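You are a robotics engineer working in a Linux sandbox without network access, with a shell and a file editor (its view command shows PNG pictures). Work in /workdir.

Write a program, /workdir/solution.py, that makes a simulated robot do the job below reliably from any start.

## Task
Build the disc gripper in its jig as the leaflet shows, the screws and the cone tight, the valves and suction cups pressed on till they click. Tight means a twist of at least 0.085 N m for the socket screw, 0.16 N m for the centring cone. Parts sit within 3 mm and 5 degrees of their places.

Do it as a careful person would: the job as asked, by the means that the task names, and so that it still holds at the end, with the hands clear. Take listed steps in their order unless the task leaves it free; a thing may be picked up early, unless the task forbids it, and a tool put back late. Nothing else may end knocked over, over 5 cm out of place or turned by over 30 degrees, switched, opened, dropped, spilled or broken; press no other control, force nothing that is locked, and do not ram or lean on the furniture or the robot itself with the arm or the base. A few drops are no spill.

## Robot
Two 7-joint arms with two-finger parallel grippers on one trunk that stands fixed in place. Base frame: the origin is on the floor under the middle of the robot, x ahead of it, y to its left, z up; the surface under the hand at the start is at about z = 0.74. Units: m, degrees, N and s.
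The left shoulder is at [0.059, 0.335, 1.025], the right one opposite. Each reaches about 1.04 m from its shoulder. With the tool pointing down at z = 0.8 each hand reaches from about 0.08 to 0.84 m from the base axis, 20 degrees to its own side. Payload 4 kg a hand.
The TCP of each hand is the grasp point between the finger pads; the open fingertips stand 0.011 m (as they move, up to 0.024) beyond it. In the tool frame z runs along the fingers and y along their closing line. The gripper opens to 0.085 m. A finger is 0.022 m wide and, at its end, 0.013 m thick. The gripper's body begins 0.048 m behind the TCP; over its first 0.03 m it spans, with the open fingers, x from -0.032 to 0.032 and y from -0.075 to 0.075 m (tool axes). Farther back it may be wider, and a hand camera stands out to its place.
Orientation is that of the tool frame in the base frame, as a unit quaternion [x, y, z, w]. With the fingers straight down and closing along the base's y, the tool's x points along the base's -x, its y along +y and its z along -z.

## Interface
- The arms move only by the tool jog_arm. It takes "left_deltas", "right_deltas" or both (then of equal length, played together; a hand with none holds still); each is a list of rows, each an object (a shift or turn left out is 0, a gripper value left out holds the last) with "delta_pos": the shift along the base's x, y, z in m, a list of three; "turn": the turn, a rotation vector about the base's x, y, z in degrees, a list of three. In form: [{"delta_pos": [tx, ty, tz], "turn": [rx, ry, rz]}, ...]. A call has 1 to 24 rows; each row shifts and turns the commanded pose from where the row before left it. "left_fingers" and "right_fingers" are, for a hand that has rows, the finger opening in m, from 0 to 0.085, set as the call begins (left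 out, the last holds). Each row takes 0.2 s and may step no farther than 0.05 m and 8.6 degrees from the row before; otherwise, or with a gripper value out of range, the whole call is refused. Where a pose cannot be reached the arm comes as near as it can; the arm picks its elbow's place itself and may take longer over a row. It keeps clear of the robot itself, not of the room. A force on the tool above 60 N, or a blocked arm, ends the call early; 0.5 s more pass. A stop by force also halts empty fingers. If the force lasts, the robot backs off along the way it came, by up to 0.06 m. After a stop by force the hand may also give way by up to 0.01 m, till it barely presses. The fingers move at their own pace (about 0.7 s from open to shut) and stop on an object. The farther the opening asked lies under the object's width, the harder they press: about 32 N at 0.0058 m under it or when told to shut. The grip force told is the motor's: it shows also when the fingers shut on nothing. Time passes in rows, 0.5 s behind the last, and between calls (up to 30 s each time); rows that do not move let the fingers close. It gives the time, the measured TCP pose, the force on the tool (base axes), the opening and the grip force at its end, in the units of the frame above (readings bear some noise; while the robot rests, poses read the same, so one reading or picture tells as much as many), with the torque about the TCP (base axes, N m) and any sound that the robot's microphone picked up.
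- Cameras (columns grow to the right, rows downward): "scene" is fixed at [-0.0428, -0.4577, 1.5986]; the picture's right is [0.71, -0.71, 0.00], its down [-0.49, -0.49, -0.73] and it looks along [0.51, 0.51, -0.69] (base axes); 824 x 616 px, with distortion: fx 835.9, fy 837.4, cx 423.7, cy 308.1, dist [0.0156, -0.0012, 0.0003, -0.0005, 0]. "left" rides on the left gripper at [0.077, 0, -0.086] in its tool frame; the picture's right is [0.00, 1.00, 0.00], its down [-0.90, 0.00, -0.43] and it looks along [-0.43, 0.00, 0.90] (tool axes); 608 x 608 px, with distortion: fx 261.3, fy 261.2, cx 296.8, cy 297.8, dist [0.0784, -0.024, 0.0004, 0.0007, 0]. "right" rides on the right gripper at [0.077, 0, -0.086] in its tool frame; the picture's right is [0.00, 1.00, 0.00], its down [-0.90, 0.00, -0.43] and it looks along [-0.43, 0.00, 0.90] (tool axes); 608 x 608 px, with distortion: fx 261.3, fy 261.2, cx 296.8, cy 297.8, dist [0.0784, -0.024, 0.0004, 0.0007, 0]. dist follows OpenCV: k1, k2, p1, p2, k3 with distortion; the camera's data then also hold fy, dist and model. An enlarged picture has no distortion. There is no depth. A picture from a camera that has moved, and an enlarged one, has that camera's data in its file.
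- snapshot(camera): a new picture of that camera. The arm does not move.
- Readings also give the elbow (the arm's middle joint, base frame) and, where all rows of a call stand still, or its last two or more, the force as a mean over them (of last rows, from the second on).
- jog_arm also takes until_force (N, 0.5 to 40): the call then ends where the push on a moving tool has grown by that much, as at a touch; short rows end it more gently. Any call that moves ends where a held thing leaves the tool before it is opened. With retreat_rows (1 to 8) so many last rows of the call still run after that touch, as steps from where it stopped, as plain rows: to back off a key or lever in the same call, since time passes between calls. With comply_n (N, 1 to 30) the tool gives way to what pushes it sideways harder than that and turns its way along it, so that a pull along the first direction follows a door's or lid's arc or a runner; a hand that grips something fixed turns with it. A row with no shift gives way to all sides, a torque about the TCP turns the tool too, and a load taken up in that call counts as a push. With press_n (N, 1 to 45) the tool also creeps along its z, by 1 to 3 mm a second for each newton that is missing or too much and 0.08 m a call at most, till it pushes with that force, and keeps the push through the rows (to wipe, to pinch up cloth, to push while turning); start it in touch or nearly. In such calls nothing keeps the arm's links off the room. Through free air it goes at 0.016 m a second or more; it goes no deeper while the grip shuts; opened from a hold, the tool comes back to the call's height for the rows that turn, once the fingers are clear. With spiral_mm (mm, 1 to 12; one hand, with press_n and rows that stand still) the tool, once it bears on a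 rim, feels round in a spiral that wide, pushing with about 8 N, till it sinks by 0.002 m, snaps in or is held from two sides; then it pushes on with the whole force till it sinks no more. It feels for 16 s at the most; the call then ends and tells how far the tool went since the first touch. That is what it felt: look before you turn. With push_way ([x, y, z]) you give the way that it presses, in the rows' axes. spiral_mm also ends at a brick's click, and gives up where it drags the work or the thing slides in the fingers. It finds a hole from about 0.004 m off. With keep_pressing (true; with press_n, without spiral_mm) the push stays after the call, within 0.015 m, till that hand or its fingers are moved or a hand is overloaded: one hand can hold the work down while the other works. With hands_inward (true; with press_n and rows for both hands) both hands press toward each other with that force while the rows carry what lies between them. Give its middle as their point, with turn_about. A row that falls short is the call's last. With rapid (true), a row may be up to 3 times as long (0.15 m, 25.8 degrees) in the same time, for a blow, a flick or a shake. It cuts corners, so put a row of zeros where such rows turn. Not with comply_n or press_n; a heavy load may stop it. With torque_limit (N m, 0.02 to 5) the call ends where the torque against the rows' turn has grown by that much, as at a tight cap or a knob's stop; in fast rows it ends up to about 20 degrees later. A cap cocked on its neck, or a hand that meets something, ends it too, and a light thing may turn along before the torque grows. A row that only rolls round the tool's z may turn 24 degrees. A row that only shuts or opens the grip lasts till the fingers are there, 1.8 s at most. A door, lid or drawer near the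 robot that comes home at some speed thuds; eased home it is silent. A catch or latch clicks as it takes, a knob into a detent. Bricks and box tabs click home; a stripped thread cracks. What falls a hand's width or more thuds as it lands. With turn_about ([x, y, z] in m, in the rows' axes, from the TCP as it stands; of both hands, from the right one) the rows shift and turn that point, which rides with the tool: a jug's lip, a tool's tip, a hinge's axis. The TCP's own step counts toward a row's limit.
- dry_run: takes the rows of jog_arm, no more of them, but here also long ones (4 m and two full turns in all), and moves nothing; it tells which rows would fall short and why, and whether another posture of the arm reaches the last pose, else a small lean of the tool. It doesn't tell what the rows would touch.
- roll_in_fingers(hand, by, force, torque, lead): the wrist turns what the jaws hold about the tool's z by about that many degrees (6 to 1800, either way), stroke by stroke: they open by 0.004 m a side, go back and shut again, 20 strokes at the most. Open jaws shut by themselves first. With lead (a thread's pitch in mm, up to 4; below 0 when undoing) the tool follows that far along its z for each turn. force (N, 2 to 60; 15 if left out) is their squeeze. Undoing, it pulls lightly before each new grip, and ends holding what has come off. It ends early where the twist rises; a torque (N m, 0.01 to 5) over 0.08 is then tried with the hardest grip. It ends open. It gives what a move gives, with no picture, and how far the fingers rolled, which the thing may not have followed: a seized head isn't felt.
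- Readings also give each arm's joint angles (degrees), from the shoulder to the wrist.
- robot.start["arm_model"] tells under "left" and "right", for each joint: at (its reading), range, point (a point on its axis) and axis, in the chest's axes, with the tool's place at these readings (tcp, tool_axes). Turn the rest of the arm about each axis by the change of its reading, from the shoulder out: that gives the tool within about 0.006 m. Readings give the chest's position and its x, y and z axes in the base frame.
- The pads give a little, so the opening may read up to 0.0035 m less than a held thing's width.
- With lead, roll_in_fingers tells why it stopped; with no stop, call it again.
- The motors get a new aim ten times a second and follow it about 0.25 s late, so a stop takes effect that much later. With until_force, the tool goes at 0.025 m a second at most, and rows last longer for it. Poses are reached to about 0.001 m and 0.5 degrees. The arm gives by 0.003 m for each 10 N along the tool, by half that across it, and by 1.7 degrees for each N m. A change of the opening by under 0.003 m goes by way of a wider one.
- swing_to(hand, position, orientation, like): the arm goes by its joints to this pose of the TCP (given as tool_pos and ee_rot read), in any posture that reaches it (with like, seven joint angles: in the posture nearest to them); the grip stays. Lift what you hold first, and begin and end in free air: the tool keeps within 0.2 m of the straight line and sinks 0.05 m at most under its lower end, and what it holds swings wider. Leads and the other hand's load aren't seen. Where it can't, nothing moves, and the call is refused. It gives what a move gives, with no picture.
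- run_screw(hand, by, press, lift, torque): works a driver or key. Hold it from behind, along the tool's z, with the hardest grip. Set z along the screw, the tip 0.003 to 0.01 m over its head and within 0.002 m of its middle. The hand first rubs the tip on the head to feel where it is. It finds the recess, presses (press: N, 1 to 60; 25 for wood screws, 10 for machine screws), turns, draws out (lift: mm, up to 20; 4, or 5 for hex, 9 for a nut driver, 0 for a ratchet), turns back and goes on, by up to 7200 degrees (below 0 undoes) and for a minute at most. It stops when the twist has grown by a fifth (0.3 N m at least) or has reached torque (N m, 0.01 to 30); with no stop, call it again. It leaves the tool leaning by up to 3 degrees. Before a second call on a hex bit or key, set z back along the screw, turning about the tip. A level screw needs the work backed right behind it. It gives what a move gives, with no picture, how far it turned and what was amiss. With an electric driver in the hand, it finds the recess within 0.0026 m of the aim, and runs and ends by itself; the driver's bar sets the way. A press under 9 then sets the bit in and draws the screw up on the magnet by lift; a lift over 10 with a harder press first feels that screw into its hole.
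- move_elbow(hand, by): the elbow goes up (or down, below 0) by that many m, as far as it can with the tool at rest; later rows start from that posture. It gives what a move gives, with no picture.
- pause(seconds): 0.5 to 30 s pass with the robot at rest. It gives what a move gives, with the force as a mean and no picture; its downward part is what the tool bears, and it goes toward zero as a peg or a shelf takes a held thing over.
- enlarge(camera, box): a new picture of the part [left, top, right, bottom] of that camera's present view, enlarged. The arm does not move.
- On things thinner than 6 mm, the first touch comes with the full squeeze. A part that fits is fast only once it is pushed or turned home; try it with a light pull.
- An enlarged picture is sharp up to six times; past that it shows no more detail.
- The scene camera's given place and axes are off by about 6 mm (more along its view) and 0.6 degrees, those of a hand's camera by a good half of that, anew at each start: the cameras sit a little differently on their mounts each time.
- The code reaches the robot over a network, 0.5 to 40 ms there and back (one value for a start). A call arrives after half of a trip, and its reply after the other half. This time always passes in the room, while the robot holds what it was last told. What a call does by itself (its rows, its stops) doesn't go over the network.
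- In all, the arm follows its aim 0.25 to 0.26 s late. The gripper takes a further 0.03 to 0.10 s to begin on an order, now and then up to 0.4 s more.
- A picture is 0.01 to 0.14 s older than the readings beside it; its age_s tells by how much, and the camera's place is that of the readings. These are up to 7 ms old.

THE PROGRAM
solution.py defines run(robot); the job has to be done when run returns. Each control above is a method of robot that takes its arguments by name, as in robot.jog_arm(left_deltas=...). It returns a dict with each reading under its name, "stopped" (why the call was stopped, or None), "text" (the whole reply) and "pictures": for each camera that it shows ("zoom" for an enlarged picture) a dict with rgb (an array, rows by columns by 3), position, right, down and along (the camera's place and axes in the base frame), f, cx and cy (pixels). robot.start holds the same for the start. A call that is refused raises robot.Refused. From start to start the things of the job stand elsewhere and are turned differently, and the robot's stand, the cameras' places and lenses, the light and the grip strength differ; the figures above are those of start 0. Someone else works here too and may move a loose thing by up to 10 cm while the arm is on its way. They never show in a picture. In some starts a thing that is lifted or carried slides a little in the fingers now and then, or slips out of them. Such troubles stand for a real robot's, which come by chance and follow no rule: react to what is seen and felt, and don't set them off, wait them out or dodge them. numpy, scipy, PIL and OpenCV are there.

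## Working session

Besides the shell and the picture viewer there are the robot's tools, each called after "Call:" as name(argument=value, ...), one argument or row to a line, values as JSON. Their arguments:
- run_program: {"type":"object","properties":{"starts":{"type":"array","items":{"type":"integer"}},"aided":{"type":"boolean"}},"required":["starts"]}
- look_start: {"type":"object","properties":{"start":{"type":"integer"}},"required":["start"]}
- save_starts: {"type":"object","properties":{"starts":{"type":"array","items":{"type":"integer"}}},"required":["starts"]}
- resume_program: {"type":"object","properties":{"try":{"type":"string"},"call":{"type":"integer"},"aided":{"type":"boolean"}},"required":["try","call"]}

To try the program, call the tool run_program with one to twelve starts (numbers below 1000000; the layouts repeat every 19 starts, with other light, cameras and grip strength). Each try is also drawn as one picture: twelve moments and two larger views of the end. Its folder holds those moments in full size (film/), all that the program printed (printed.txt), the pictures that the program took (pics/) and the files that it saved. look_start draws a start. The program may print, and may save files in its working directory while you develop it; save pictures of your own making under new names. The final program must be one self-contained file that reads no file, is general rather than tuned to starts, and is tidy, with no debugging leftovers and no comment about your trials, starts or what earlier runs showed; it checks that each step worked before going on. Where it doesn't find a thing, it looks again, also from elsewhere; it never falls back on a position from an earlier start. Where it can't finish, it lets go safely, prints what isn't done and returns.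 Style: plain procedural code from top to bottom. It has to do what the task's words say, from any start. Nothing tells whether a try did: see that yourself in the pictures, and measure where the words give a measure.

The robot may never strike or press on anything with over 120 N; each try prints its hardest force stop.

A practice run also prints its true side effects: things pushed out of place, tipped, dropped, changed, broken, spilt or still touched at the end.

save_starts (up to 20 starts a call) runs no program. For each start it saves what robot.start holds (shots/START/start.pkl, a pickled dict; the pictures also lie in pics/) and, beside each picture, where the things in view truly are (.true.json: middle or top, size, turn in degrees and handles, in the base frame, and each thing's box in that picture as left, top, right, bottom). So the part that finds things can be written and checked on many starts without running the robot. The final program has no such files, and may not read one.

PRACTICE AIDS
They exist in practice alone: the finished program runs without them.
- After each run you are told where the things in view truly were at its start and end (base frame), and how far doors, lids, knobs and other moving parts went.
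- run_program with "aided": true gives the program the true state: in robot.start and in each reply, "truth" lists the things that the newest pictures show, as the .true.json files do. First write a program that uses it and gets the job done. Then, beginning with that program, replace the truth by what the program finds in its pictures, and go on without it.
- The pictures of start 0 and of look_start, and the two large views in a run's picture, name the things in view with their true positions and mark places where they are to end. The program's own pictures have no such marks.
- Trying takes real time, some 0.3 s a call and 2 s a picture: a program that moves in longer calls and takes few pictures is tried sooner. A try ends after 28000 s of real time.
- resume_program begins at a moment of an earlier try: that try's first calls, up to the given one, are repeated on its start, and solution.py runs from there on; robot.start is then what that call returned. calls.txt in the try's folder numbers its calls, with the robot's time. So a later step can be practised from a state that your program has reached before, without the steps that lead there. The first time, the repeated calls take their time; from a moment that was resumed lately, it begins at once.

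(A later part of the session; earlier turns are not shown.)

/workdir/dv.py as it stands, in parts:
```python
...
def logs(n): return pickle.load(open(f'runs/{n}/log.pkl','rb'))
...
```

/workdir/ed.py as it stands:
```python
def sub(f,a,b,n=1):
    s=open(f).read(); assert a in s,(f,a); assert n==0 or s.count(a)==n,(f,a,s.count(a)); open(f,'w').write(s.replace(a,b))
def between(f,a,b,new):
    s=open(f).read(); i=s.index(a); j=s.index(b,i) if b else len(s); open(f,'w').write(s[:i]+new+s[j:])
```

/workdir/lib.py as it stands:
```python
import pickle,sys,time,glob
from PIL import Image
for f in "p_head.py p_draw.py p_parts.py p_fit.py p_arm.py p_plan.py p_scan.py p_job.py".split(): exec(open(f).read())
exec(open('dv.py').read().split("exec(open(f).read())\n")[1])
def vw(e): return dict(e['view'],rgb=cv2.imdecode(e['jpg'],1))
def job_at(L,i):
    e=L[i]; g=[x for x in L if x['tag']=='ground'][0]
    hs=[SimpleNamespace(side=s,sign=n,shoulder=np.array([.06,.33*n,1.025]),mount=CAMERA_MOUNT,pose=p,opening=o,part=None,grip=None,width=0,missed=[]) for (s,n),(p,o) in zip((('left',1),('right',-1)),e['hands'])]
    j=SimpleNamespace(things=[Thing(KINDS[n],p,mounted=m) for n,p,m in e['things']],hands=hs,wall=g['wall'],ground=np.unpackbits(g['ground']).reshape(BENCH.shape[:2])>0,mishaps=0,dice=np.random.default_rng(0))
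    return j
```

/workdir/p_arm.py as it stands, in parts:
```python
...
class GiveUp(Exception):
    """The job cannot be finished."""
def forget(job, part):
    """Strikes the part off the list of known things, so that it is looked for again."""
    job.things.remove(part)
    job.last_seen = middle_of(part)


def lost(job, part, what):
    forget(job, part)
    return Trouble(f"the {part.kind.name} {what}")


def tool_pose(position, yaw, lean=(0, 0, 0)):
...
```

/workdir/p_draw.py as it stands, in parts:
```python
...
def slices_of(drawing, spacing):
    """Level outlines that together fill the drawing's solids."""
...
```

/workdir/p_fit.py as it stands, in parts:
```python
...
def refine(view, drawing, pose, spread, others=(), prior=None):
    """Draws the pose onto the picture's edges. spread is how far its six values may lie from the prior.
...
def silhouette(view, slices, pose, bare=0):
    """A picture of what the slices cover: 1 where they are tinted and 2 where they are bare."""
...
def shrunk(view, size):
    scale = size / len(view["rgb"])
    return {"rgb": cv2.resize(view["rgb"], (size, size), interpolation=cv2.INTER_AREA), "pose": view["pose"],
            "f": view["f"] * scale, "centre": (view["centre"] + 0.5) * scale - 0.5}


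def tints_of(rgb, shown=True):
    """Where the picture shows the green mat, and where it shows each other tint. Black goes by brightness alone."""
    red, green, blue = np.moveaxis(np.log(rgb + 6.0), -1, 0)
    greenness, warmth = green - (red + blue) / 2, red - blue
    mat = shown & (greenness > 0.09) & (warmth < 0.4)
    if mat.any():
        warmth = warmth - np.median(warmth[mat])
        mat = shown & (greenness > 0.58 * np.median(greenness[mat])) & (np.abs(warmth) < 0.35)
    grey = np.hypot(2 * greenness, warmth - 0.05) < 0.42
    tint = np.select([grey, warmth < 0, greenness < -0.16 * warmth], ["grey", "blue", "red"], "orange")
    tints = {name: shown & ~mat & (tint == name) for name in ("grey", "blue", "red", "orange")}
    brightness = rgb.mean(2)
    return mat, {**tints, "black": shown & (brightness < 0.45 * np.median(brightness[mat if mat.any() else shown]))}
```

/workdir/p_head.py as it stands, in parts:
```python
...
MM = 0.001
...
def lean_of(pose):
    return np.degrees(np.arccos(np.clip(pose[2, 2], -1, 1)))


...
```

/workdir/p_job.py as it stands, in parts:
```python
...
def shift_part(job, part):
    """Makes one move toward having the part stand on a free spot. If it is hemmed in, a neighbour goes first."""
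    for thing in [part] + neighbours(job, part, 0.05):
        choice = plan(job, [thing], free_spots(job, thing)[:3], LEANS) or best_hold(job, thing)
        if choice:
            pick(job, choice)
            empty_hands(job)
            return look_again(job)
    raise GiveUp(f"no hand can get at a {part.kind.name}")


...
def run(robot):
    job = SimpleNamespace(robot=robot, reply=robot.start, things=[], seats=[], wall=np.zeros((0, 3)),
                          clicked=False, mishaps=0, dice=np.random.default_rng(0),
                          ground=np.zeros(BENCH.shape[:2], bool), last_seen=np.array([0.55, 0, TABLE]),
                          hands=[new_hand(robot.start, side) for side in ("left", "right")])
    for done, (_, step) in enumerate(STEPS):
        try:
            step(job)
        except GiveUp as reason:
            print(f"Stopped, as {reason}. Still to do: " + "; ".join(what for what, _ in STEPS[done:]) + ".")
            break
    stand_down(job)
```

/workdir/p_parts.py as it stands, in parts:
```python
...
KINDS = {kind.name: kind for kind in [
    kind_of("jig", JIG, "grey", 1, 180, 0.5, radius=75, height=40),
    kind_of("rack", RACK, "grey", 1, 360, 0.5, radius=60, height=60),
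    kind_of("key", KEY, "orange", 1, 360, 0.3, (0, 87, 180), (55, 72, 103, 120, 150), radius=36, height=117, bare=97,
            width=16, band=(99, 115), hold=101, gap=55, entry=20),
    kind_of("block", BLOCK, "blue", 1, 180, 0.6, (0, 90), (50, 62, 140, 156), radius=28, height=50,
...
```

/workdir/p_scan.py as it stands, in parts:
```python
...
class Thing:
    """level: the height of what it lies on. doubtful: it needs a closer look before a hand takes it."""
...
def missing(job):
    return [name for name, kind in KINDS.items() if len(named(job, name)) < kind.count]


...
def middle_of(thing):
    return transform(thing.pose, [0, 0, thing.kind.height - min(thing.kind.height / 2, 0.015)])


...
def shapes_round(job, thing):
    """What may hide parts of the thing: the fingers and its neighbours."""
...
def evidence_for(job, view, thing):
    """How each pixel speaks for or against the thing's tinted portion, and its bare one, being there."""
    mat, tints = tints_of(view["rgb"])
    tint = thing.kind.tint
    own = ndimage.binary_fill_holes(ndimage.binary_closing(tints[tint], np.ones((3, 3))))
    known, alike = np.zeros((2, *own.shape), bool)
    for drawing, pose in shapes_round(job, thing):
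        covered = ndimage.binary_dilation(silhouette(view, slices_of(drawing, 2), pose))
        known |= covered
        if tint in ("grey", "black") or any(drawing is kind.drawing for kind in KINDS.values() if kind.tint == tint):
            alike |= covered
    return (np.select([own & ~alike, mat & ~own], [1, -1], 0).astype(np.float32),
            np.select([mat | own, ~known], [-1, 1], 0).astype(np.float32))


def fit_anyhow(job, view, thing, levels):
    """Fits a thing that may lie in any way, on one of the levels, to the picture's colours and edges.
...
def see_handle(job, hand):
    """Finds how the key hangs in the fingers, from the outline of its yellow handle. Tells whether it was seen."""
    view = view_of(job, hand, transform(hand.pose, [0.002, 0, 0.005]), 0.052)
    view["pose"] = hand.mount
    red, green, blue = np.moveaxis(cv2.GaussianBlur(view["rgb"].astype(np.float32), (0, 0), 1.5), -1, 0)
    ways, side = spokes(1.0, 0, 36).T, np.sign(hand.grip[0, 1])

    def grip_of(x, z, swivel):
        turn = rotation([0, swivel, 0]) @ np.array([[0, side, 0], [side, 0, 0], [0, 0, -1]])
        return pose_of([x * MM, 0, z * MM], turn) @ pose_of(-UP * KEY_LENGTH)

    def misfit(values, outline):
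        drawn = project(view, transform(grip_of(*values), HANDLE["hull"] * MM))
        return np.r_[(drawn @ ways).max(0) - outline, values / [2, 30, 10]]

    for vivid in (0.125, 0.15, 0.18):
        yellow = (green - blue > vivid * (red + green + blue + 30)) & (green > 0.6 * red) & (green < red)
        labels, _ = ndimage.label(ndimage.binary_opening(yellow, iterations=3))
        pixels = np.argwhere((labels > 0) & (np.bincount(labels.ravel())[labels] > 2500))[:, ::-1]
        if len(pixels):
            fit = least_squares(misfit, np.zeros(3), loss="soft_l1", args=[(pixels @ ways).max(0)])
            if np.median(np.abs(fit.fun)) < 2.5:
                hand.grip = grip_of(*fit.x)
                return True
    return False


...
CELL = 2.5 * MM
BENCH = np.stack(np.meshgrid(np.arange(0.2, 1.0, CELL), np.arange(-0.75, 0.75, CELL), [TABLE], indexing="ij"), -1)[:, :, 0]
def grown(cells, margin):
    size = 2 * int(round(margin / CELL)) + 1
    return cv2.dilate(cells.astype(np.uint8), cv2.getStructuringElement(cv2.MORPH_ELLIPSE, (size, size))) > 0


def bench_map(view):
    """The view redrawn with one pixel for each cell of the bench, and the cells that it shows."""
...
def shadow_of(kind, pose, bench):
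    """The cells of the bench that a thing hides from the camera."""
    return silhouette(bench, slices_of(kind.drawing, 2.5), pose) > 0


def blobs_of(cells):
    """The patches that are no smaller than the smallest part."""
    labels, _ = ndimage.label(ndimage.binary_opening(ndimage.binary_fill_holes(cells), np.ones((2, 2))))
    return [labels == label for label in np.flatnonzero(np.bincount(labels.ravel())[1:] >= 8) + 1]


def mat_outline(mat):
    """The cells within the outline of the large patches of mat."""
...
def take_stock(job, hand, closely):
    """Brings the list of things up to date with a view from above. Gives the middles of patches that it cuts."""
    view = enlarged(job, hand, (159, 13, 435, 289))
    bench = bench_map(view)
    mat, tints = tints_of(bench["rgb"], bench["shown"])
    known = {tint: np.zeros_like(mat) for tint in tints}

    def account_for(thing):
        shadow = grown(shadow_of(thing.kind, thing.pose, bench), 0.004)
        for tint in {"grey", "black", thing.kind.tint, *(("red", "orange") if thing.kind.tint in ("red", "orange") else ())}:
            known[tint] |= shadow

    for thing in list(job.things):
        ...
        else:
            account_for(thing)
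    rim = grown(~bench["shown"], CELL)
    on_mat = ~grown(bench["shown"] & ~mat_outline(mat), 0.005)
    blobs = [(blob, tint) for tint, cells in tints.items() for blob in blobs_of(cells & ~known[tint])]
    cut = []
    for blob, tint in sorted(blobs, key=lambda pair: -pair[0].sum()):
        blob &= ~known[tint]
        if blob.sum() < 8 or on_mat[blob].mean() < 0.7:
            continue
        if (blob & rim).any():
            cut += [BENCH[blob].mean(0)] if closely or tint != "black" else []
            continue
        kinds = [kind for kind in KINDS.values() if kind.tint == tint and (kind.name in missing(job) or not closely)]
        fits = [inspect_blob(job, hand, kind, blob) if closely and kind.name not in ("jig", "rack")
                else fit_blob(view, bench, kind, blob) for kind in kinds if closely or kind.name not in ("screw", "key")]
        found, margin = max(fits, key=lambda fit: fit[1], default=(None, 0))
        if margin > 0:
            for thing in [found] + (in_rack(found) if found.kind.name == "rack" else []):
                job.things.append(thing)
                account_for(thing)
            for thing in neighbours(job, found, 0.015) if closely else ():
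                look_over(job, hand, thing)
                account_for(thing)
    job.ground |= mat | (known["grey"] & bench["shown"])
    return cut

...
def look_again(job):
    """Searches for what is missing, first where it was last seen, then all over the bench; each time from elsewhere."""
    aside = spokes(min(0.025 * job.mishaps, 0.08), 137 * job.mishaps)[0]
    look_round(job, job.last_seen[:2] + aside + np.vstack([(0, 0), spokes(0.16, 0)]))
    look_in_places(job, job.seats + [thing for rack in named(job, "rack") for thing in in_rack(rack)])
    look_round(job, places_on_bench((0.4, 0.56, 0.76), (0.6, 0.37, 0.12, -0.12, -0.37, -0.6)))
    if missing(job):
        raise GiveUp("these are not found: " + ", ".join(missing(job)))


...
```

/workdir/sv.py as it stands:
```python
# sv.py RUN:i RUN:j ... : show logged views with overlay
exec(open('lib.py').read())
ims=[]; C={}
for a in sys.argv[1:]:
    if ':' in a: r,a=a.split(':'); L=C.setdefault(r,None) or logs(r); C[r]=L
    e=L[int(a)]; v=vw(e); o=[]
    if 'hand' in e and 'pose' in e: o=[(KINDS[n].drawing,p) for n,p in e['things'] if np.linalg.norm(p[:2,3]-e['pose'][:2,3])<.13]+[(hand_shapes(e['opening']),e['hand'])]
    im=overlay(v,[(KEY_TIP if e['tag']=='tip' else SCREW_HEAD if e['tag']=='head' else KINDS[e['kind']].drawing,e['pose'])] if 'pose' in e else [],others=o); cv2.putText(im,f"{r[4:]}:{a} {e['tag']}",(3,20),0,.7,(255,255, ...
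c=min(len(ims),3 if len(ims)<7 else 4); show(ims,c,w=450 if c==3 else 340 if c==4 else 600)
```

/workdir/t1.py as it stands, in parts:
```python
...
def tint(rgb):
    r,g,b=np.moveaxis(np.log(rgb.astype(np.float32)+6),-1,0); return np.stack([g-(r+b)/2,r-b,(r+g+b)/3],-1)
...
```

View /tmp/a.png

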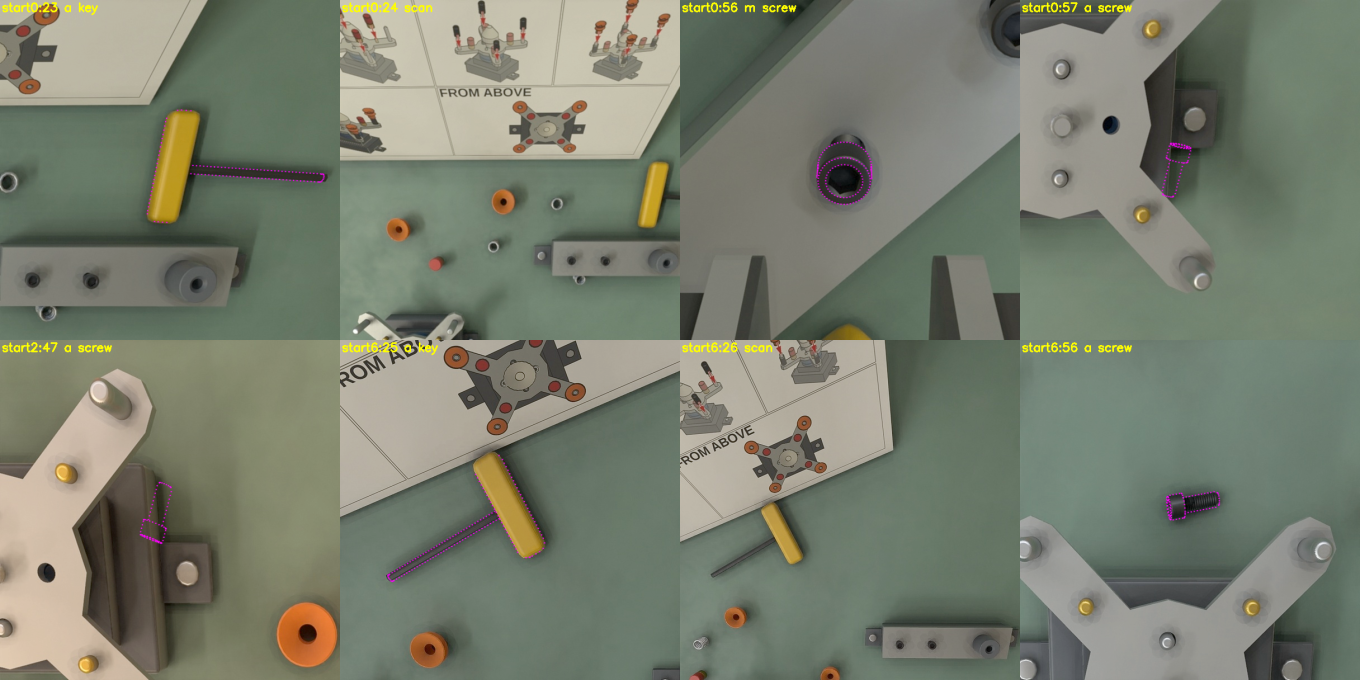

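```bash
cd /workdir && grep -h "anyhow" runs/03[23]*/trace.txt | awk '{print $2}' | sort | uniq -c; grep "anyhow screw" runs/03[0-3]*/trace.txt | cut -c1-150; grep -h "anyhow cup" runs/033_start[26]/trace.txt; cat tv.py ra.py; python3 tv.py 033_start0:58 033_start2:48
```

```text
     66 cone
     50 cup
     80 key
     56 screw
     23 spring
     24 valve
runs/030_start57/trace.txt:  anyhow screw 48 [ 288.1 -115.5  744.4] tilt 83 head 51 lv 0.74 area 263 0.8
runs/030_start65/trace.txt:  anyhow screw 26 [445.6 193.3 744.4] tilt 83 head -152 lv 0.74 area 116 1.2
runs/030_start65/trace.txt:  anyhow screw 27 [429.  175.3 750.9] tilt 180 head 5 lv 0.74 area 0 1.2
runs/030_start65/trace.txt:  anyhow screw 28 [425.  189.5 750.9] tilt 178 head -96 lv 0.74 area 136 0.6
runs/030_start65/trace.txt:  anyhow screw 30 [425.6 190.7 750.6] tilt 0 head 0 lv 0.74 area 96 1.2
runs/032_start0/trace.txt:  anyhow screw 49 [569.  -96.1 751. ] tilt 0 head 0 lv 0.74 area 171 1.0
runs/032_start2/trace.txt:  anyhow screw 81 [ 274.1 -138.2  744.3] tilt 83 head 10 lv 0.74 area 256 0.6
runs/032_start2/trace.txt:  anyhow screw 83 [ 284.2 -137.9  744.2] tilt 84 head 170 lv 0.74 area 182 1.6
runs/032_start2/trace.txt:  anyhow screw 85 [ 227.  -162.6  744.4] tilt 83 head -160 lv 0.74 area 0 0.6
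runs/032_start2/trace.txt:  anyhow screw 86 [ 274.1 -161.4  744.5] tilt 83 head -1 lv 0.74 area 223 0.8
runs/032_start2/trace.txt:  anyhow screw 88 [ 276.6 -169.5  744.5] tilt 82 head 112 lv 0.74 area 0 1.2
runs/032_start2/trace.txt:  anyhow screw 89 [ 231.6 -175.9  744.4] tilt 83 head -170 lv 0.74 area 0 0.4
runs/032_start2/trace.txt:  anyhow screw 90 [ 273.6 -176.   744.3] tilt 84 head 9 lv 0.74 area 216 0.7
runs/032_start2/trace.txt:  anyhow screw 92 [ 277.6 -164.2  744.2] tilt 84 head -52 lv 0.74 area 190 1.2
runs/032_start2/trace.txt:  anyhow screw 94 [ 229.5 -174.5  744.4] tilt 83 head 0 lv 0.74 area 0 0.5
runs/032_start2/trace.txt:  anyhow screw 95 [ 286.2 -171.3  744.4] tilt 83 head -170 lv 0.74 area 190 0.6
runs/032_start2/trace.txt:  anyhow screw 97 [ 273.9 -160.4  744.3] tilt 83 head -100 lv 0.74 area 0 1.8
runs/032_start2/trace.txt:  anyhow screw 98 [ 273.4 -178.7  744.5] tilt 83 head -1 lv 0.74 area 241 0.6
runs/032_start2/trace.txt:  anyhow screw 100 [ 265.4 -165.1  744.6] tilt 82 head 59 lv 0.74 area 175 1.0
runs/032_start2/trace.txt:  anyhow screw 102 [ 226.1 -184.5  744.4] tilt 83 head -150 lv 0.74 area 0 0.5
runs/032_start2/trace.txt:  anyhow screw 103 [ 232.9 -183.5  744.4] tilt 83 head -11 lv 0.74 area 0 0.6
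runs/032_start2/trace.txt:  anyhow screw 104 [ 190.6 -134.2  744.3] tilt 84 head -88 lv 0.74 area 0 0.6
runs/032_start2/trace.txt:  anyhow screw 105 [ 277.5 -183.4  744.4] tilt 83 head 1 lv 0.74 area 220 0.6
runs/032_start2/trace.txt:  anyhow screw 107 [ 274.3 -196.4  744.3] tilt 84 head -109 lv 0.74 area 0 1.3
runs/032_start2/trace.txt:  anyhow screw 108 [ 191.9 -145.   744.4] tilt 83 head 121 lv 0.74 area 0 0.4
runs/032_start2/trace.txt:  anyhow screw 109 [ 287.2 -188.4  744.3] tilt 84 head -151 lv 0.74 area 177 0.4
runs/032_start2/trace.txt:  anyhow screw 111 [ 286.1 -174.5  744.4] tilt 83 head 100 lv 0.74 area 0 1.8
runs/032_start2/trace.txt:  anyhow screw 112 [ 189.8 -141.6  744.6] tilt 82 head 84 lv 0.74 area 0 0.6
runs/032_start2/trace.txt:  anyhow screw 113 [ 542.2 -323.4  751. ] tilt 0 head 0 lv 0.74 area 243 0.8
runs/032_start4/trace.txt:  anyhow screw 39 [516.6  -5.5 744.4] tilt 83 head -161 lv 0.74 area 466 0.8
runs/032_start6/trace.txt:  anyhow screw 58 [596.   25.2 751. ] tilt 0 head 0 lv 0.74 area 0 1.2
runs/032_start6/trace.txt:  anyhow screw 60 [602.2  28.6 750.9] tilt 179 head -163 lv 0.74 area 59 1.1
runs/032_start6/trace.txt:  anyhow screw 63 [598.7  24.5 744.2] tilt 83 head 19 lv 0.74 area 0 1.8
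runs/032_start6/trace.txt:  anyhow screw 64 [602.3  23.5 750.9] tilt 179 head 124 lv 0.74 area 66 1.1
runs/032_start6/trace.txt:  anyhow screw 67 [599.   24.4 744.3] tilt 83 head 32 lv 0.74 area 0 1.1
runs/032_start6/trace.txt:  anyhow screw 72 [595.7  25.2 744.3] tilt 83 head 29 lv 0.74 area 0 1.1
runs/032_start6/trace.txt:  anyhow screw 88 [596.1  23.  744.3] tilt 83 head 31 lv 0.74 area 92 1.0
runs/032_start6/trace.txt:  anyhow screw 92 [599.3  24.6 744.4] tilt 83 head 19 lv 0.74 area 0 2.1
runs/032_start6/trace.txt:  anyhow screw 93 [600.3  24.8 751. ] tilt 0 head 0 lv 0.74 area 65 0.9
runs/032_start6/trace.txt:  anyhow screw 96 [599.9  26.2 744.3] tilt 83 head 32 lv 0.74 area 0 1.4
runs/032_start6/trace.txt:  anyhow screw 97 [603.8  24.  751. ] tilt 0 head 0 lv 0.74 area 74 0.7
runs/032_start6/trace.txt:  anyhow screw 100 [611.2  32.1 744.4] tilt 83 head 41 lv 0.74 area 0 1.9
runs/032_start6/trace.txt:  anyhow screw 104 [597.7  24.3 744.5] tilt 82 head 19 lv 0.74 area 0 0.9
runs/032_start6/trace.txt:  anyhow screw 106 [599.   25.8 744.4] tilt 83 head 20 lv 0.74 area 0 0.8
runs/032_start6/trace.txt:  anyhow screw 122 [597.4  26.2 744.4] tilt 83 head 20 lv 0.74 area 111 1.1
runs/032_start6/trace.txt:  anyhow screw 128 [602.   25.5 750.9] tilt 179 head -2 lv 0.74 area 83 2.0
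runs/032_start6/trace.txt:  anyhow screw 130 [600.3  -5.4 744.6] tilt 82 head 71 lv 0.74 area 0 2.4
runs/032_start6/trace.txt:  anyhow screw 131 [603.7   3.3 750.9] tilt 179 head 136 lv 0.74 area 79 1.1
runs/032_start6/trace.txt:  anyhow screw 133 [599.2  -5.3 744.6] tilt 82 head 71 lv 0.74 area 0 2.6
runs/032_start6/trace.txt:  anyhow screw 134 [602.7   0.  750.9] tilt 179 head -164 lv 0.74 area 63 0.9
runs/032_start6/trace.txt:  anyhow screw 136 [600.8  -6.  744.5] tilt 83 head 73 lv 0.74 area 0 2.2
runs/032_start6/trace.txt:  anyhow screw 137 [603.3   1.2 750.9] tilt 179 head 117 lv 0.74 area 71 1.1
runs/032_start6/trace.txt:  anyhow screw 139 [600.2  -3.  744.7] tilt 81 head 70 lv 0.74 area 0 2.2
runs/032_start6/trace.txt:  anyhow screw 140 [604.8   2.2 750.9] tilt 180 head 129 lv 0.74 area 65 1.2
runs/032_start6/trace.txt:  anyhow screw 142 [600.3  -5.3 743.9] tilt 85 head 78 lv 0.74 area 0 2.6
runs/032_start6/trace.txt:  anyhow screw 143 [603.7  -1.1 750.9] tilt 179 head 106 lv 0.74 area 63 1.4
runs/032_start6/trace.txt:  anyhow screw 145 [600.5  -6.1 744.2] tilt 84 head 70 lv 0.74 area 0 2.5
runs/033_start0/trace.txt:  anyhow screw 57 [445.5 -34.3 744.3] tilt 83 head -10 lv 0.74 area 90 1.2
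runs/033_start2/trace.txt:  anyhow screw 47 [ 490.5 -181.7  744.3] tilt 83 head 161 lv 0.74 area 81 1.3
runs/033_start4/trace.txt:  anyhow screw 33 [536.  -24.9 751. ] tilt 0 head 33 lv 0.74 area 77 1.2
runs/033_start6/trace.txt:  anyhow screw 56 [538.5   7.8 744.3] tilt 83 head 100 lv 0.74 area 213 1.3
  anyhow cup 24 [ 506.  -417.9  753. ] tilt 90 head -120 lv 0.74 area 1225 1.1
  anyhow cup 32 [380.9 129.3 751. ] tilt 0 head -101 lv 0.74 area 1015 0.7
  anyhow cup 65 [380.   30.8 751. ] tilt 0 head -91 lv 0.74 area 1053 1.6
  anyhow cup 96 [706.6 -27.8 753. ] tilt 90 head 40 lv 0.74 area 0 0.7
  anyhow cup 113 [706.7 -27.4 753. ] tilt 90 head 41 lv 0.74 area 0 0.7
  anyhow cup 115 [704.6 -29.9 753. ] tilt 90 head 39 lv 0.74 area 0 0.8
  anyhow cup 116 [827.6 -54.7 751. ] tilt 0 head 172 lv 0.74 area 0 0.5
  anyhow cup 117 [788.8 -72.  751. ] tilt 0 head -157 lv 0.74 area 0 0.7
  anyhow cup 120 [ 363.3 -216.4  751.4] tilt 180 head 172 lv 0.74 area 1008 0.8
  anyhow cup 123 [ 329.2 -152.   751.4] tilt 180 head 154 lv 0.74 area 960 0.5
  anyhow cup 126 [ 380.9 -206.3  753. ] tilt 90 head 119 lv 0.74 area 707 0.5
  anyhow cup 129 [ 377.3 -204.2  751. ] tilt 0 head -83 lv 0.74 area 1020 0.6
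# tv.py RUN:i ... : picture beside its tints
exec(open('lib.py').read())
ims=[]; C={}
for a in sys.argv[1:]:
    if ':' in a: r,a=a.split(':'); L=C.get(r) or logs(r); C[r]=L
    e=L[int(a)]; v=vw(e)
    if e['tag']=='scan': v=bench_map(v); ys,xs=np.where(v['shown']); sl=np.s_[ys.min():ys.max(),xs.min():xs.max()]; mat,t=tints_of(v['rgb'],v['shown'])
    else: v=shrunk(v,90); sl=np.s_[:,:]; mat,t=tints_of(v['rgb'])
    o=np.zeros_like(v['rgb']); o[mat]=(0,90,0)
    for k,c in dict(grey=(200,200,200),blue=(0,0,255),red=(255,0,0),orange=(255,160,0),black=(255,0,255)).items():
        if k in t: o[t[k]]=c
    lum=v['rgb'].mean(2)/np.median(v['rgb'].mean(2)[mat])
    g=np.select([lum<.35,lum<.45,lum<.55,lum<.65],[0,70,140,200],255).astype(np.uint8)
    ims+=[cv2.resize(x[sl],(220,220),interpolation=cv2.INTER_NEAREST) for x in (v['rgb'],o,np.dstack([g]*3))]
show(ims,6)
# ra.py KIND RUNprefix... : refit all lookout 'anyhow' entries of a kind; montage
exec(open('lib.py').read())
import multiprocessing as mp
kind=sys.argv[1]; jobs=[]; C={}
for r in sum([sorted(glob.glob(f'runs/{a}*')) for a in sys.argv[2:]],[]):
    r=r[5:]; L=C[r]=logs(r); seen=[]
    for i,e in enumerate(L):
        if e['tag']=='a '+kind and 'hands' in e and any(x['tag']=='ground' for x in L):
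            top=e['view']['pose'][2,3]>1.03
            if top or kind in('screw','cone'):
                p=np.r_[e['guess'][:2,3],top]
                if not any(np.linalg.norm(p-q)<.03 for q in seen): seen.append(p); jobs.append((r,i))
def f(a):
    r,i=a; L=C[r]; e=L[i]; j=job_at(L,i); v=vw(e); th,area=fit_anyhow(j,v,Thing(KINDS[kind],e['guess']),e['levels'])
    im=overlay(v,[(KINDS[kind].drawing,th.pose)]); c=project(v,middle_of(Thing(KINDS[kind],e['guess']))).astype(int); h=int(min(300,v['f']*size_in_view(KINDS[kind])/np.linalg.norm(th.pose[:3,3]-v['pose'][:3,3])*.9)); c=np.clip(c,h,608-h)
    im=cv2.resize(im[c[1]-h:c[1]+h,c[0]-h:c[0]+h],(190,190),interpolation=cv2.INTER_AREA); cv2.putText(im,f"{r[1:3]}/{r[9:]}:{i} t{lean_of(th.pose):.0f} a{area:.0f}",(2,14),0,.45,(255,255,0),1); return im
cv2.setNumThreads(1)
show(mp.Pool(2).map(f,jobs[:42]),7); print(len(jobs))
```

View /tmp/a.png

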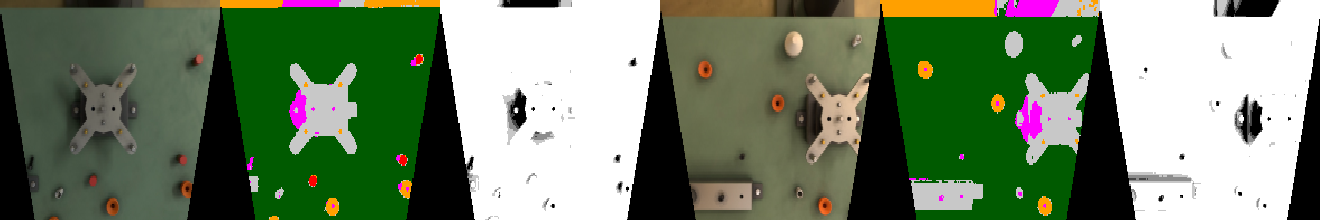

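```bash
cd /workdir && cat > /tmp/t.py <<'E'
exec(open('lib.py').read())
kind=KINDS['screw']
for r,idx in [('033_start0',[57]),('033_start2',[47]),('033_start4',[33]),('033_start6',[56]),('032_start0',[49]),('032_start2',[81,83,86,113]),('032_start4',[39]),('032_start6',[58,60,63,88,122]),('030_start57',[48]),('030_start65',[26,28,30])]:
    L=logs(r)
    for i in idx:
        e=L[i]
        if 'hands' not in e: continue
        j=job_at(L,i); v=vw(e); g=Thing(kind,e['guess']); th,area=fit_anyhow(j,v,g,e['levels'])
        others=shapes_round(j,g); _,share=refine(v,kind.drawing,th.pose,[0.003,0.003,0.0006,4,4,5],others)
        small=shrunk(v,int(len(v['rgb'])*np.linalg.norm(middle_of(g)-v['pose'][:3,3])/v['f']/MM)); d=silhouette(small,slices_of(kind.drawing,1),th.pose)>0
        fr=ndimage.binary_dilation(d,iterations=5)&~ndimage.binary_dilation(d,iterations=2); b=small['rgb'].mean(2)
        print(r,i,'cam z',round(v['pose'][2,3],2),(middle_of(th)*1e3).round(),round(lean_of(th.pose)),'area',round(area),'of',d.sum(),'share',round(share,2),'ratio',round(np.median(b[d])/np.median(b[fr]),2),round(np.median(b[d])/np.percentile(b[fr],25),2))
E
python3 /tmp/t.py
```

```text
033_start0 57 cam z 1.18 [447. -34. 744.] 83 area 89 of 246 share 0.39 ratio 0.8 1.06
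033_start2 47 cam z 1.18 [ 492. -183.  744.] 83 area 129 of 289 share 0.28 ratio 0.66 0.74
033_start4 33 cam z 1.18 [536. -25. 751.] 0 area 79 of 133 share 0.85 ratio 0.46 0.49
033_start6 56 cam z 1.18 [539.   8. 744.] 83 area 212 of 270 share 0.59 ratio 0.36 0.4
032_start0 49 cam z 1.18 [569. -96. 751.] 0 area 124 of 203 share 0.81 ratio 0.47 0.5
032_start2 81 cam z 1.18 [ 289. -122.  744.] 83 area 0 of 211 share 0.19 ratio 1.01 1.19
032_start2 83 cam z 0.9 [ 272. -123.  744.] 83 area 0 of 189 share 0.4 ratio 1.17 3.34
032_start2 86 cam z 1.18 [ 288. -147.  744.] 83 area 0 of 213 share 0.21 ratio 1.0 1.22
032_start2 113 cam z 1.18 [ 541. -323.  751.] 0 area 278 of 444 share 0.81 ratio 0.6 0.63
032_start4 39 cam z 1.18 [512.  -9. 744.] 83 area 304 of 451 share 0.34 ratio 0.29 0.34
032_start6 58 cam z 1.18 [594.  24. 744.] 83 area 364 of 433 share 0.49 ratio 0.39 0.45
032_start6 60 cam z 1.18 [597.  24. 744.] 83 area 177 of 233 share 0.45 ratio 0.34 0.39
032_start6 63 cam z 0.9 [598.  25. 744.] 83 area 64 of 173 share 0.38 ratio 0.42 0.5
032_start6 88 cam z 1.18 [597.  21. 744.] 83 area 186 of 225 share 0.52 ratio 0.29 0.36
032_start6 122 cam z 1.18 [597.  24. 744.] 83 area 187 of 221 share 0.52 ratio 0.27 0.34
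030_start57 48 cam z 1.18 [ 286. -128.  744.] 83 area 0 of 203 share 0.16 ratio 1.0 1.33
030_start65 26 cam z 0.88 [427. 190. 751.] 0 area 112 of 162 share 0.93 ratio 0.34 0.36
030_start65 28 cam z 1.19 [425. 190. 751.] 180 area 79 of 116 share 0.76 ratio 0.34 0.36
030_start65 30 cam z 0.89 [426. 190. 751.] 0 area 107 of 151 share 0.87 ratio 0.38 0.41
```

```bash
cd /workdir && python3 - <<'E'
from ed import *
between('p_fit.py','def tints_of','    red, green','''def tints_of(rgb, pixel_size, shown=True):
    """Where the picture shows the green mat, and where it shows each other tint.

    Black is what is much darker than all round it and, unlike a shadow, no wider than a screw.
    """
''')
between('p_fit.py','    brightness = rgb.mean(2)\n',None,'''    brightness = rgb.mean(2)
    around = ndimage.grey_closing(brightness, round(0.018 / pixel_size) | 1)
    return mat, {**tints, "black": shown & (brightness < 0.55 * np.minimum(around, np.median(brightness[mat | ~mat.any()])))}
''')
sub('p_scan.py','''    mat, tints = tints_of(view["rgb"])''','''    mat, tints = tints_of(view["rgb"], np.linalg.norm(middle_of(thing) - view["pose"][:3, 3]) / view["f"])''')
sub('p_scan.py','''tints_of(bench["rgb"], bench["shown"])''','''tints_of(bench["rgb"], CELL, bench["shown"])''')
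sub('tv.py',"tints_of(v['rgb'],v['shown'])","tints_of(v['rgb'],CELL,v['shown'])")
sub('tv.py',"tints_of(v['rgb'])","tints_of(v['rgb'],np.linalg.norm(e['pose'][:3,3]-v['pose'][:3,3])/v['f'])")
sub('tv.py',"""for x in (v['rgb'],o,np.dstack([g]*3))""","for x in (v['rgb'],o)")
E
python3 /tmp/t.py; python3 tv.py 033_start0:58 57 033_start2:48 47 033_start4:34 33 032_start4:39 40 032_start6:58 59 032_start2:113 114
```

```text
033_start0 57 cam z 1.18 [455. -34. 744.] 83 area 0 of 249 share 0.67 ratio 0.8 1.05
033_start2 47 cam z 1.18 [ 482. -174.  744.] 83 area 0 of 273 share 0.19 ratio 0.94 1.32
033_start4 33 cam z 1.18 [536. -25. 751.] 0 area 81 of 133 share 0.85 ratio 0.46 0.49
033_start6 56 cam z 1.18 [538.   8. 744.] 83 area 187 of 268 share 0.6 ratio 0.36 0.4
032_start0 49 cam z 1.18 [569. -96. 751.] 0 area 146 of 203 share 0.81 ratio 0.47 0.5
032_start2 81 cam z 1.18 [ 291. -141.  744.] 83 area 83 of 208 share 0.25 ratio 0.63 0.72
032_start2 83 cam z 0.9 [ 289. -127.  744.] 83 area 0 of 202 share 0.36 ratio 0.53 0.97
032_start2 86 cam z 1.18 [ 286. -167.  744.] 83 area 103 of 212 share 0.33 ratio 0.65 0.77
032_start2 113 cam z 1.18 [ 541. -323.  751.] 0 area 230 of 444 share 0.81 ratio 0.6 0.63
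032_start4 39 cam z 1.18 [512.  -9. 744.] 83 area 303 of 451 share 0.34 ratio 0.29 0.34
032_start6 58 cam z 1.18 [594.  24. 744.] 83 area 355 of 433 share 0.49 ratio 0.39 0.45
032_start6 60 cam z 1.18 [597.  24. 744.] 83 area 184 of 233 share 0.45 ratio 0.34 0.39
032_start6 63 cam z 0.9 [598.  25. 744.] 83 area 70 of 173 share 0.38 ratio 0.42 0.5
032_start6 88 cam z 1.18 [597.  21. 744.] 83 area 179 of 225 share 0.52 ratio 0.29 0.36
032_start6 122 cam z 1.18 [597.  24. 744.] 83 area 175 of 221 share 0.52 ratio 0.27 0.34
030_start57 48 cam z 1.18 [ 282. -114.  744.] 83 area 0 of 202 share 0.25 ratio 0.69 0.86
030_start65 26 cam z 0.88 [426. 190. 751.] 0 area 90 of 160 share 0.93 ratio 0.33 0.34
030_start65 28 cam z 1.19 [425. 190. 751.] 180 area 87 of 116 share 0.76 ratio 0.34 0.36
030_start65 30 cam z 0.89 [426. 190. 751.] 0 area 116 of 151 share 0.87 ratio 0.38 0.41
```

View /tmp/a.png

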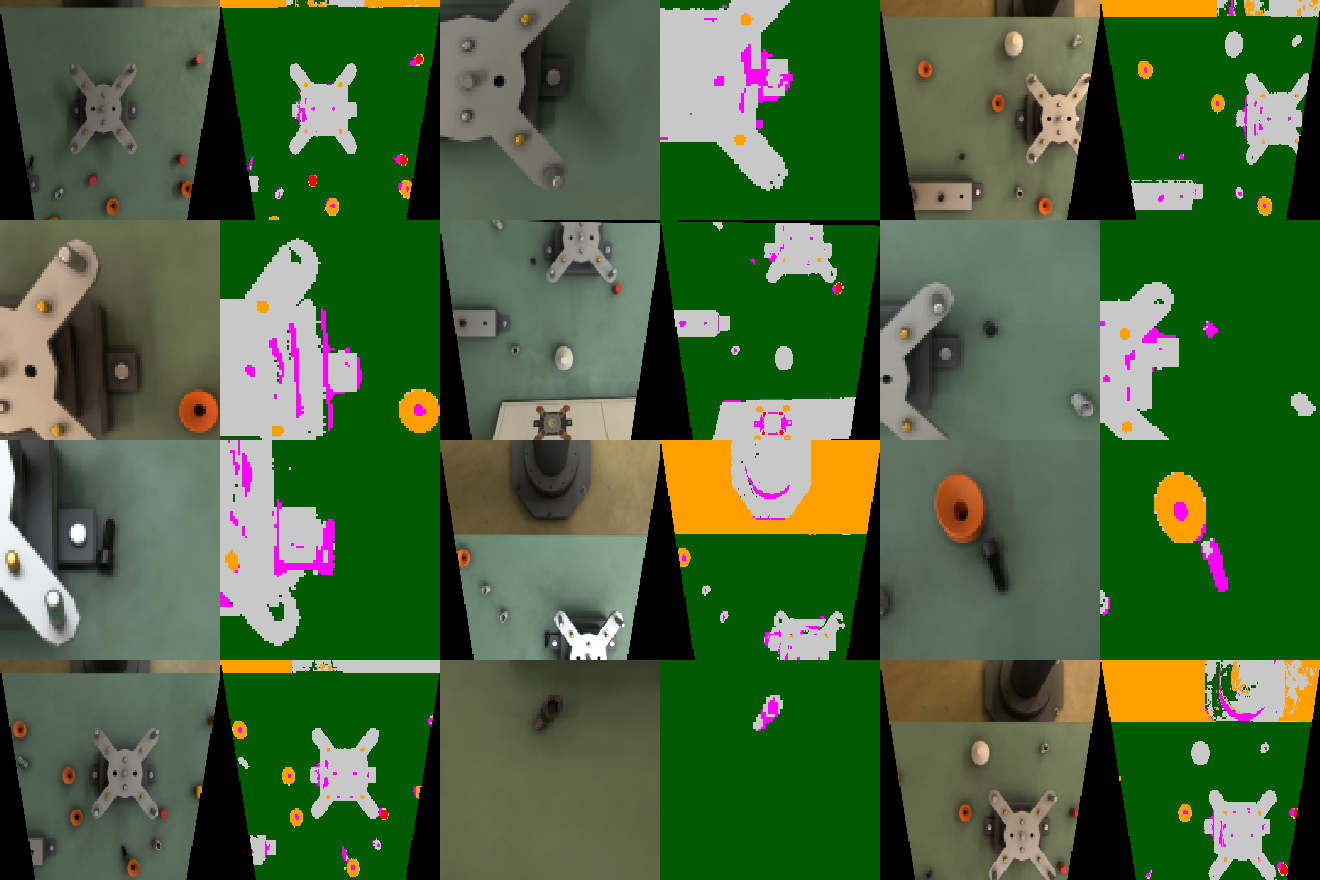

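```bash
cd /workdir && cat > /tmp/t2.py <<'E'
exec(open('lib.py').read())
import multiprocessing as mp
TH=(.55,.62,.7)
def f(r):
    L=logs(r); out=[]; g=[i for i,x in enumerate(L) if x['tag']=='ground'][0]
    for i,e in enumerate(L):
        if e['tag']!='scan' or i<g: continue
        b=bench_map(vw(e)); mat,t=tints_of(b['rgb'],CELL,b['shown']); known=np.zeros_like(mat)
        for n,p,m in e['things']: known|=grown(shadow_of(KINDS[n],p,b),.004)
        on=~grown(b['shown']&~mat_outline(mat),.005); rim=grown(~b['shown'],CELL)
        br=b['rgb'].mean(2); ar=np.minimum(ndimage.grey_closing(br,7),np.median(br[mat])); ms=sum(n=='screw' for n,_,_ in e['things'])<2; al=len(e['things'])
        o=[[(*(BENCH[x].mean(0)[:2]*1e3).round().astype(int).tolist(),int(x.sum())) for x in blobs_of(b['shown']&(br<th*ar)&~known) if on[x].mean()>.7 and not (x&rim).any()] for th in TH]
        out.append((r,i,ms,al,o))
    return out
R=sum(mp.Pool(2).map(f,[r[5:] for r in sorted(glob.glob('runs/03[23]*'))]+['030_start65']),[])
seen=set()
for r,i,ms,al,o in R:
    if ms and al>=18 and (r,str(o)) not in seen and sum(x[0]==r for x in seen)<3: seen.add((r,str(o))); print(r,i,o)
print([np.mean([len(x[4][k]) for x in R if not x[2]]) for k in range(3)])
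E
python3 /tmp/t2.py
```

```text
032_start0 50 [[(570, -101, 12)], [(571, -102, 15)], [(571, -101, 19)]]
032_start2 78 [[], [], []]
032_start2 79 [[(725, -74, 25), (731, -124, 26)], [(724, -73, 31), (731, -124, 33)], [(724, -71, 43), (731, -126, 43)]]
032_start2 80 [[], [], [(293, -23, 11)]]
032_start4 36 [[], [], [(520, -9, 10)]]
032_start4 37 [[(516, -9, 12), (806, -11, 52)], [(514, -9, 16), (806, -10, 59)], [(514, -9, 20), (766, -39, 16), (790, 0, 8), (807, -9, 69)]]
032_start4 38 [[(516, -11, 12)], [(516, -11, 12)], [(516, -11, 12)]]
032_start6 59 [[(595, 23, 22)], [(598, 25, 36)], [(598, 25, 46)]]
032_start6 62 [[(596, 24, 24)], [(597, 24, 27)], [(597, 24, 30)]]
032_start6 66 [[(597, 19, 20)], [(596, 19, 24)], [(498, 174, 10), (515, 208, 8), (596, 19, 26)]]
033_start0 58 [[(552, -143, 16)], [(552, -143, 17)], []]
033_start2 43 [[], [(285, -116, 10)], []]
033_start2 44 [[(733, -124, 28)], [(726, -70, 42), (733, -124, 35)], [(726, -70, 43), (733, -126, 50)]]
033_start2 45 [[], [], []]
033_start4 32 [[], [(538, -26, 10)], [(538, -26, 11)]]
033_start4 34 [[(532, -27, 8)], [(532, -27, 14)], [(532, -26, 17), (609, -155, 14), (761, 52, 10), (764, -45, 10), (787, -3, 8)]]
033_start6 57 [[(537, 7, 21), (681, 49, 55)], [(537, 7, 27), (682, 47, 70)], [(537, 8, 35), (682, -41, 9)]]
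030_start65 29 [[(425, 190, 9)], [(424, 189, 13)], [(424, 189, 14)]]
[np.float64(0.8106508875739645), np.float64(1.1124260355029585), np.float64(1.455621301775148)]
```

```bash
cd /workdir && python3 - <<'E'
from ed import *
sub('p_fit.py','brightness < 0.55 *','brightness < 0.62 *')
sub('p_scan.py','''        if blob.sum() < 8 or on_mat[blob].mean() < 0.7:''','''        if blob.sum() < 8 or on_mat[blob].mean() < 0.7 or (mat | known["grey"])[grown(blob, 0.008)].mean() < 0.1:''')
sub('p_scan.py','''        if margin > 0:
''','''        if margin > 0 and sum(np.linalg.norm(middle_of(found) - dud) < 0.01 for dud in job.duds) < 2:
''')
sub('p_scan.py','''    if missing(job):
        raise GiveUp("these''','''    if missing(job) and job.duds:
        job.duds = []
        look_again(job)
    if missing(job):
        raise GiveUp("these''')
sub('p_arm.py','''def lost(job, part, what):
    forget(job, part)
''','''def lost(job, part, what):
    """A place that has come to nothing twice is passed over in the search, till all others have been tried."""
    forget(job, part)
    job.duds.append(job.last_seen)
''')
sub('p_job.py','seats=[], wall','seats=[], duds=[], wall')
sub('p_job.py','''    raise GiveUp(f"no hand can get at a {part.kind.name}")''','''    raise lost(job, part, "lies where no hand can get at it")''')
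sub('lib.py','mishaps=0,','mishaps=0,duds=[],')
E
python3 /tmp/t.py | cut -c1-80; grep -A14 "DROP cup" runs/033_start6/trace.txt | cut -c1-150;  grep -A9 "DROP screw" runs/033_start2/trace.txt | cut -c1-150; python3 sv.py 033_start6:94 95 97 033_start4:56 033_start6:122 033_start0:62
```

```text
033_start0 57 cam z 1.18 [457. -37. 751.] 180 area 30 of 133 share 0.3 ratio 0.7
033_start2 47 cam z 1.18 [ 489. -181.  744.] 83 area 0 of 283 share 0.51 ratio 0
033_start4 33 cam z 1.18 [536. -25. 751.] 0 area 91 of 133 share 0.85 ratio 0.46
033_start6 56 cam z 1.18 [539.   8. 744.] 83 area 224 of 270 share 0.59 ratio 0.
032_start0 49 cam z 1.18 [569. -96. 751.] 0 area 174 of 203 share 0.81 ratio 0.4
032_start2 81 cam z 1.18 [ 291. -141.  744.] 83 area 103 of 208 share 0.25 ratio
032_start2 83 cam z 0.9 [ 288. -121.  744.] 83 area 0 of 205 share 0.33 ratio 0.
032_start2 86 cam z 1.18 [ 290. -163.  744.] 83 area 128 of 207 share 0.38 ratio
032_start2 113 cam z 1.18 [ 541. -323.  751.] 0 area 288 of 446 share 0.82 ratio
032_start4 39 cam z 1.18 [512.  -9. 744.] 83 area 313 of 451 share 0.34 ratio 0.
032_start6 58 cam z 1.18 [594.  24. 744.] 83 area 376 of 433 share 0.49 ratio 0.
032_start6 60 cam z 1.18 [597.  24. 744.] 83 area 194 of 233 share 0.45 ratio 0.
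032_start6 63 cam z 0.9 [598.  25. 744.] 83 area 73 of 173 share 0.38 ratio 0.42
032_start6 88 cam z 1.18 [597.  21. 744.] 83 area 193 of 225 share 0.52 ratio 0.
032_start6 122 cam z 1.18 [597.  24. 744.] 83 area 192 of 221 share 0.52 ratio 0
030_start57 48 cam z 1.18 [ 279. -117.  744.] 83 area 45 of 198 share 0.22 ratio
030_start65 26 cam z 0.88 [432. 190. 744.] 83 area 95 of 164 share 0.54 ratio 0.
030_start65 28 cam z 1.19 [425. 190. 751.] 180 area 100 of 116 share 0.76 ratio 
030_start65 30 cam z 0.89 [426. 190. 751.] 0 area 123 of 151 share 0.87 ratio 0.
DROP cup [0.4029, -0.1898, 0.8309]
!! TROUBLE the cup has slipped from the fingers
#378 1008.0 l jog_ {'left_fingers': 0.0} [565.2  96.4 915. ] y30 e [ 0.3  0.6 -0.8] F [-0.7, 0.5, -0.4] T [-0.02, -0.02, -0.02] J [11, 43, -27, 73, 19
#379 1010.0 l jog_  [565.   96.6 960. ] y30 e [-0.4  0.7  0.3] F [-0.3, -1.0, 0.5] T [-0.01, 0.0, -0.02] J [11, 40, -28, 68, 18, 76, 113] E 1.3465 o 0
#380 1014.8 l jog_  [ 476.7  113.3 1094.9] y180 e [-0.6 -1.  -0.8] F [0.0, 0.1, 0.3] T [0.03, -0.05, 0.01] J [29, 21, 3, 71, -1, 88, -26] E 1.4155 o 0
  scan 95 0.4 + [] - [] cut 0
#382 1017.3 l jog_  [ 613.4  121.4 1089.4] y180 e [ 0.3  0.9 -0.9] F [0.4, -0.6, 0.2] T [0.0, -0.01, 0.03] J [22, 38, 4, 45, -2, 94, -19] E 1.3571 o 0
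  anyhow cup 96 [706.6 -27.8 753. ] tilt 90 head 40 lv 0.74 area 0 0.7
  scan 97 1.3 + [] - [] cut 0
#385 1020.8 l jog_  [ 476.8  273.4 1095. ] y180 e [-1.7 -0.9 -0.2] F [-0.1, 0.7, -0.4] T [0.03, -0.02, -0.02] J [13, 14, 8, 81, -2, 85, -6] E 1.4343 o
  scan 98 0.3 + [] - [] cut 0
#387 1023.3 l jog_  [ 316.7  113.6 1095.1] y180 e [-1.3  0.9  0.9] F [0.1, -0.1, -1.2] T [0.04, -0.01, -0.03] J [34, 3, -6, 94, 0, 83, -40] E 1.4445 o
  scan 99 0.4 + [] - [] cut 0
#389 1027.8 l jog_  [399.9 530.  979.9] y75 e [-2.1  0.3 -0.4] F [0.8, 0.2, 0.4] T [-0.01, 0.02, -0.01] J [-31, 15, 0, 101, 0, 63, 136] E 1.4279 o 0.0
#390 1031.7 r jog_  [ 476.4  -45.  1095.8] y-180 e [-0.5  1.4  0.8] F [-0.5, 0.2, 0.1] T [-0.06, 0.03, 0.01] J [45, 27, 19, 63, -8, 91, -28] E 1.3995 
DROP screw [0.5283, -0.3186, 0.8596]
!! TROUBLE the screw has slipped from the fingers
#176 416.9 r jog_ {'right_fingers': 0.0} [ 478.8 -111.7  886.2] y-234 e [-0.6  0.5  0.2] F [0.4, 0.2, -0.6] T [-0.01, 0.01, 0.02] J [26, 32, -2, 95, 2
#177 418.8 r jog_  [ 478.7 -111.8  931.2] y-234 e [-0.2 -0.4 -0.2] F [-0.3, 0.3, 0.2] T [0.0, 0.0, 0.03] J [25, 28, -4, 91, 2, 60, -84] E 1.3972 o 0.0
#178 421.2 r jog_  [ 390.6  -94.5 1095. ] y-180 e [0.1 0.9 0.4] F [-0.1, -0.7, -0.3] T [0.06, -0.03, 0.0] J [23, 14, -17, 82, 4, 85, -39] E 1.4343 o 0
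  scan 43 0.4 + [] - [] cut 2
#180 423.5 r jog_  [ 550.5  -94.8 1095. ] y-180 e [-0.6 -0.5 -0.4] F [0.7, -0.3, 0.3] T [-0.02, -0.01, -0.03] J [20, 34, -13, 51, 7, 96, -30] E 1.3742
  scan 44 0.4 + [] - [] cut 2
#182 427.8 r jog_  [ 400. -530.  980.] y-75 e [ 0.8  0.5 -0.2] F [0.1, 0.9, -0.1] T [-0.02, 0.03, 0.01] J [-66, 23, -49, 100, 19, 66, 117] E 1.4142 o 
#183 431.8 l jog_  [ 390.6   65.4 1095. ] y180 e [1.7 0.1 0.7] F [0.0, 0.6, 1.4] T [0.01, -0.01, 0.02] J [54, 16, 21, 80, -6, 86, -33] E 1.4311 o 0.07
```

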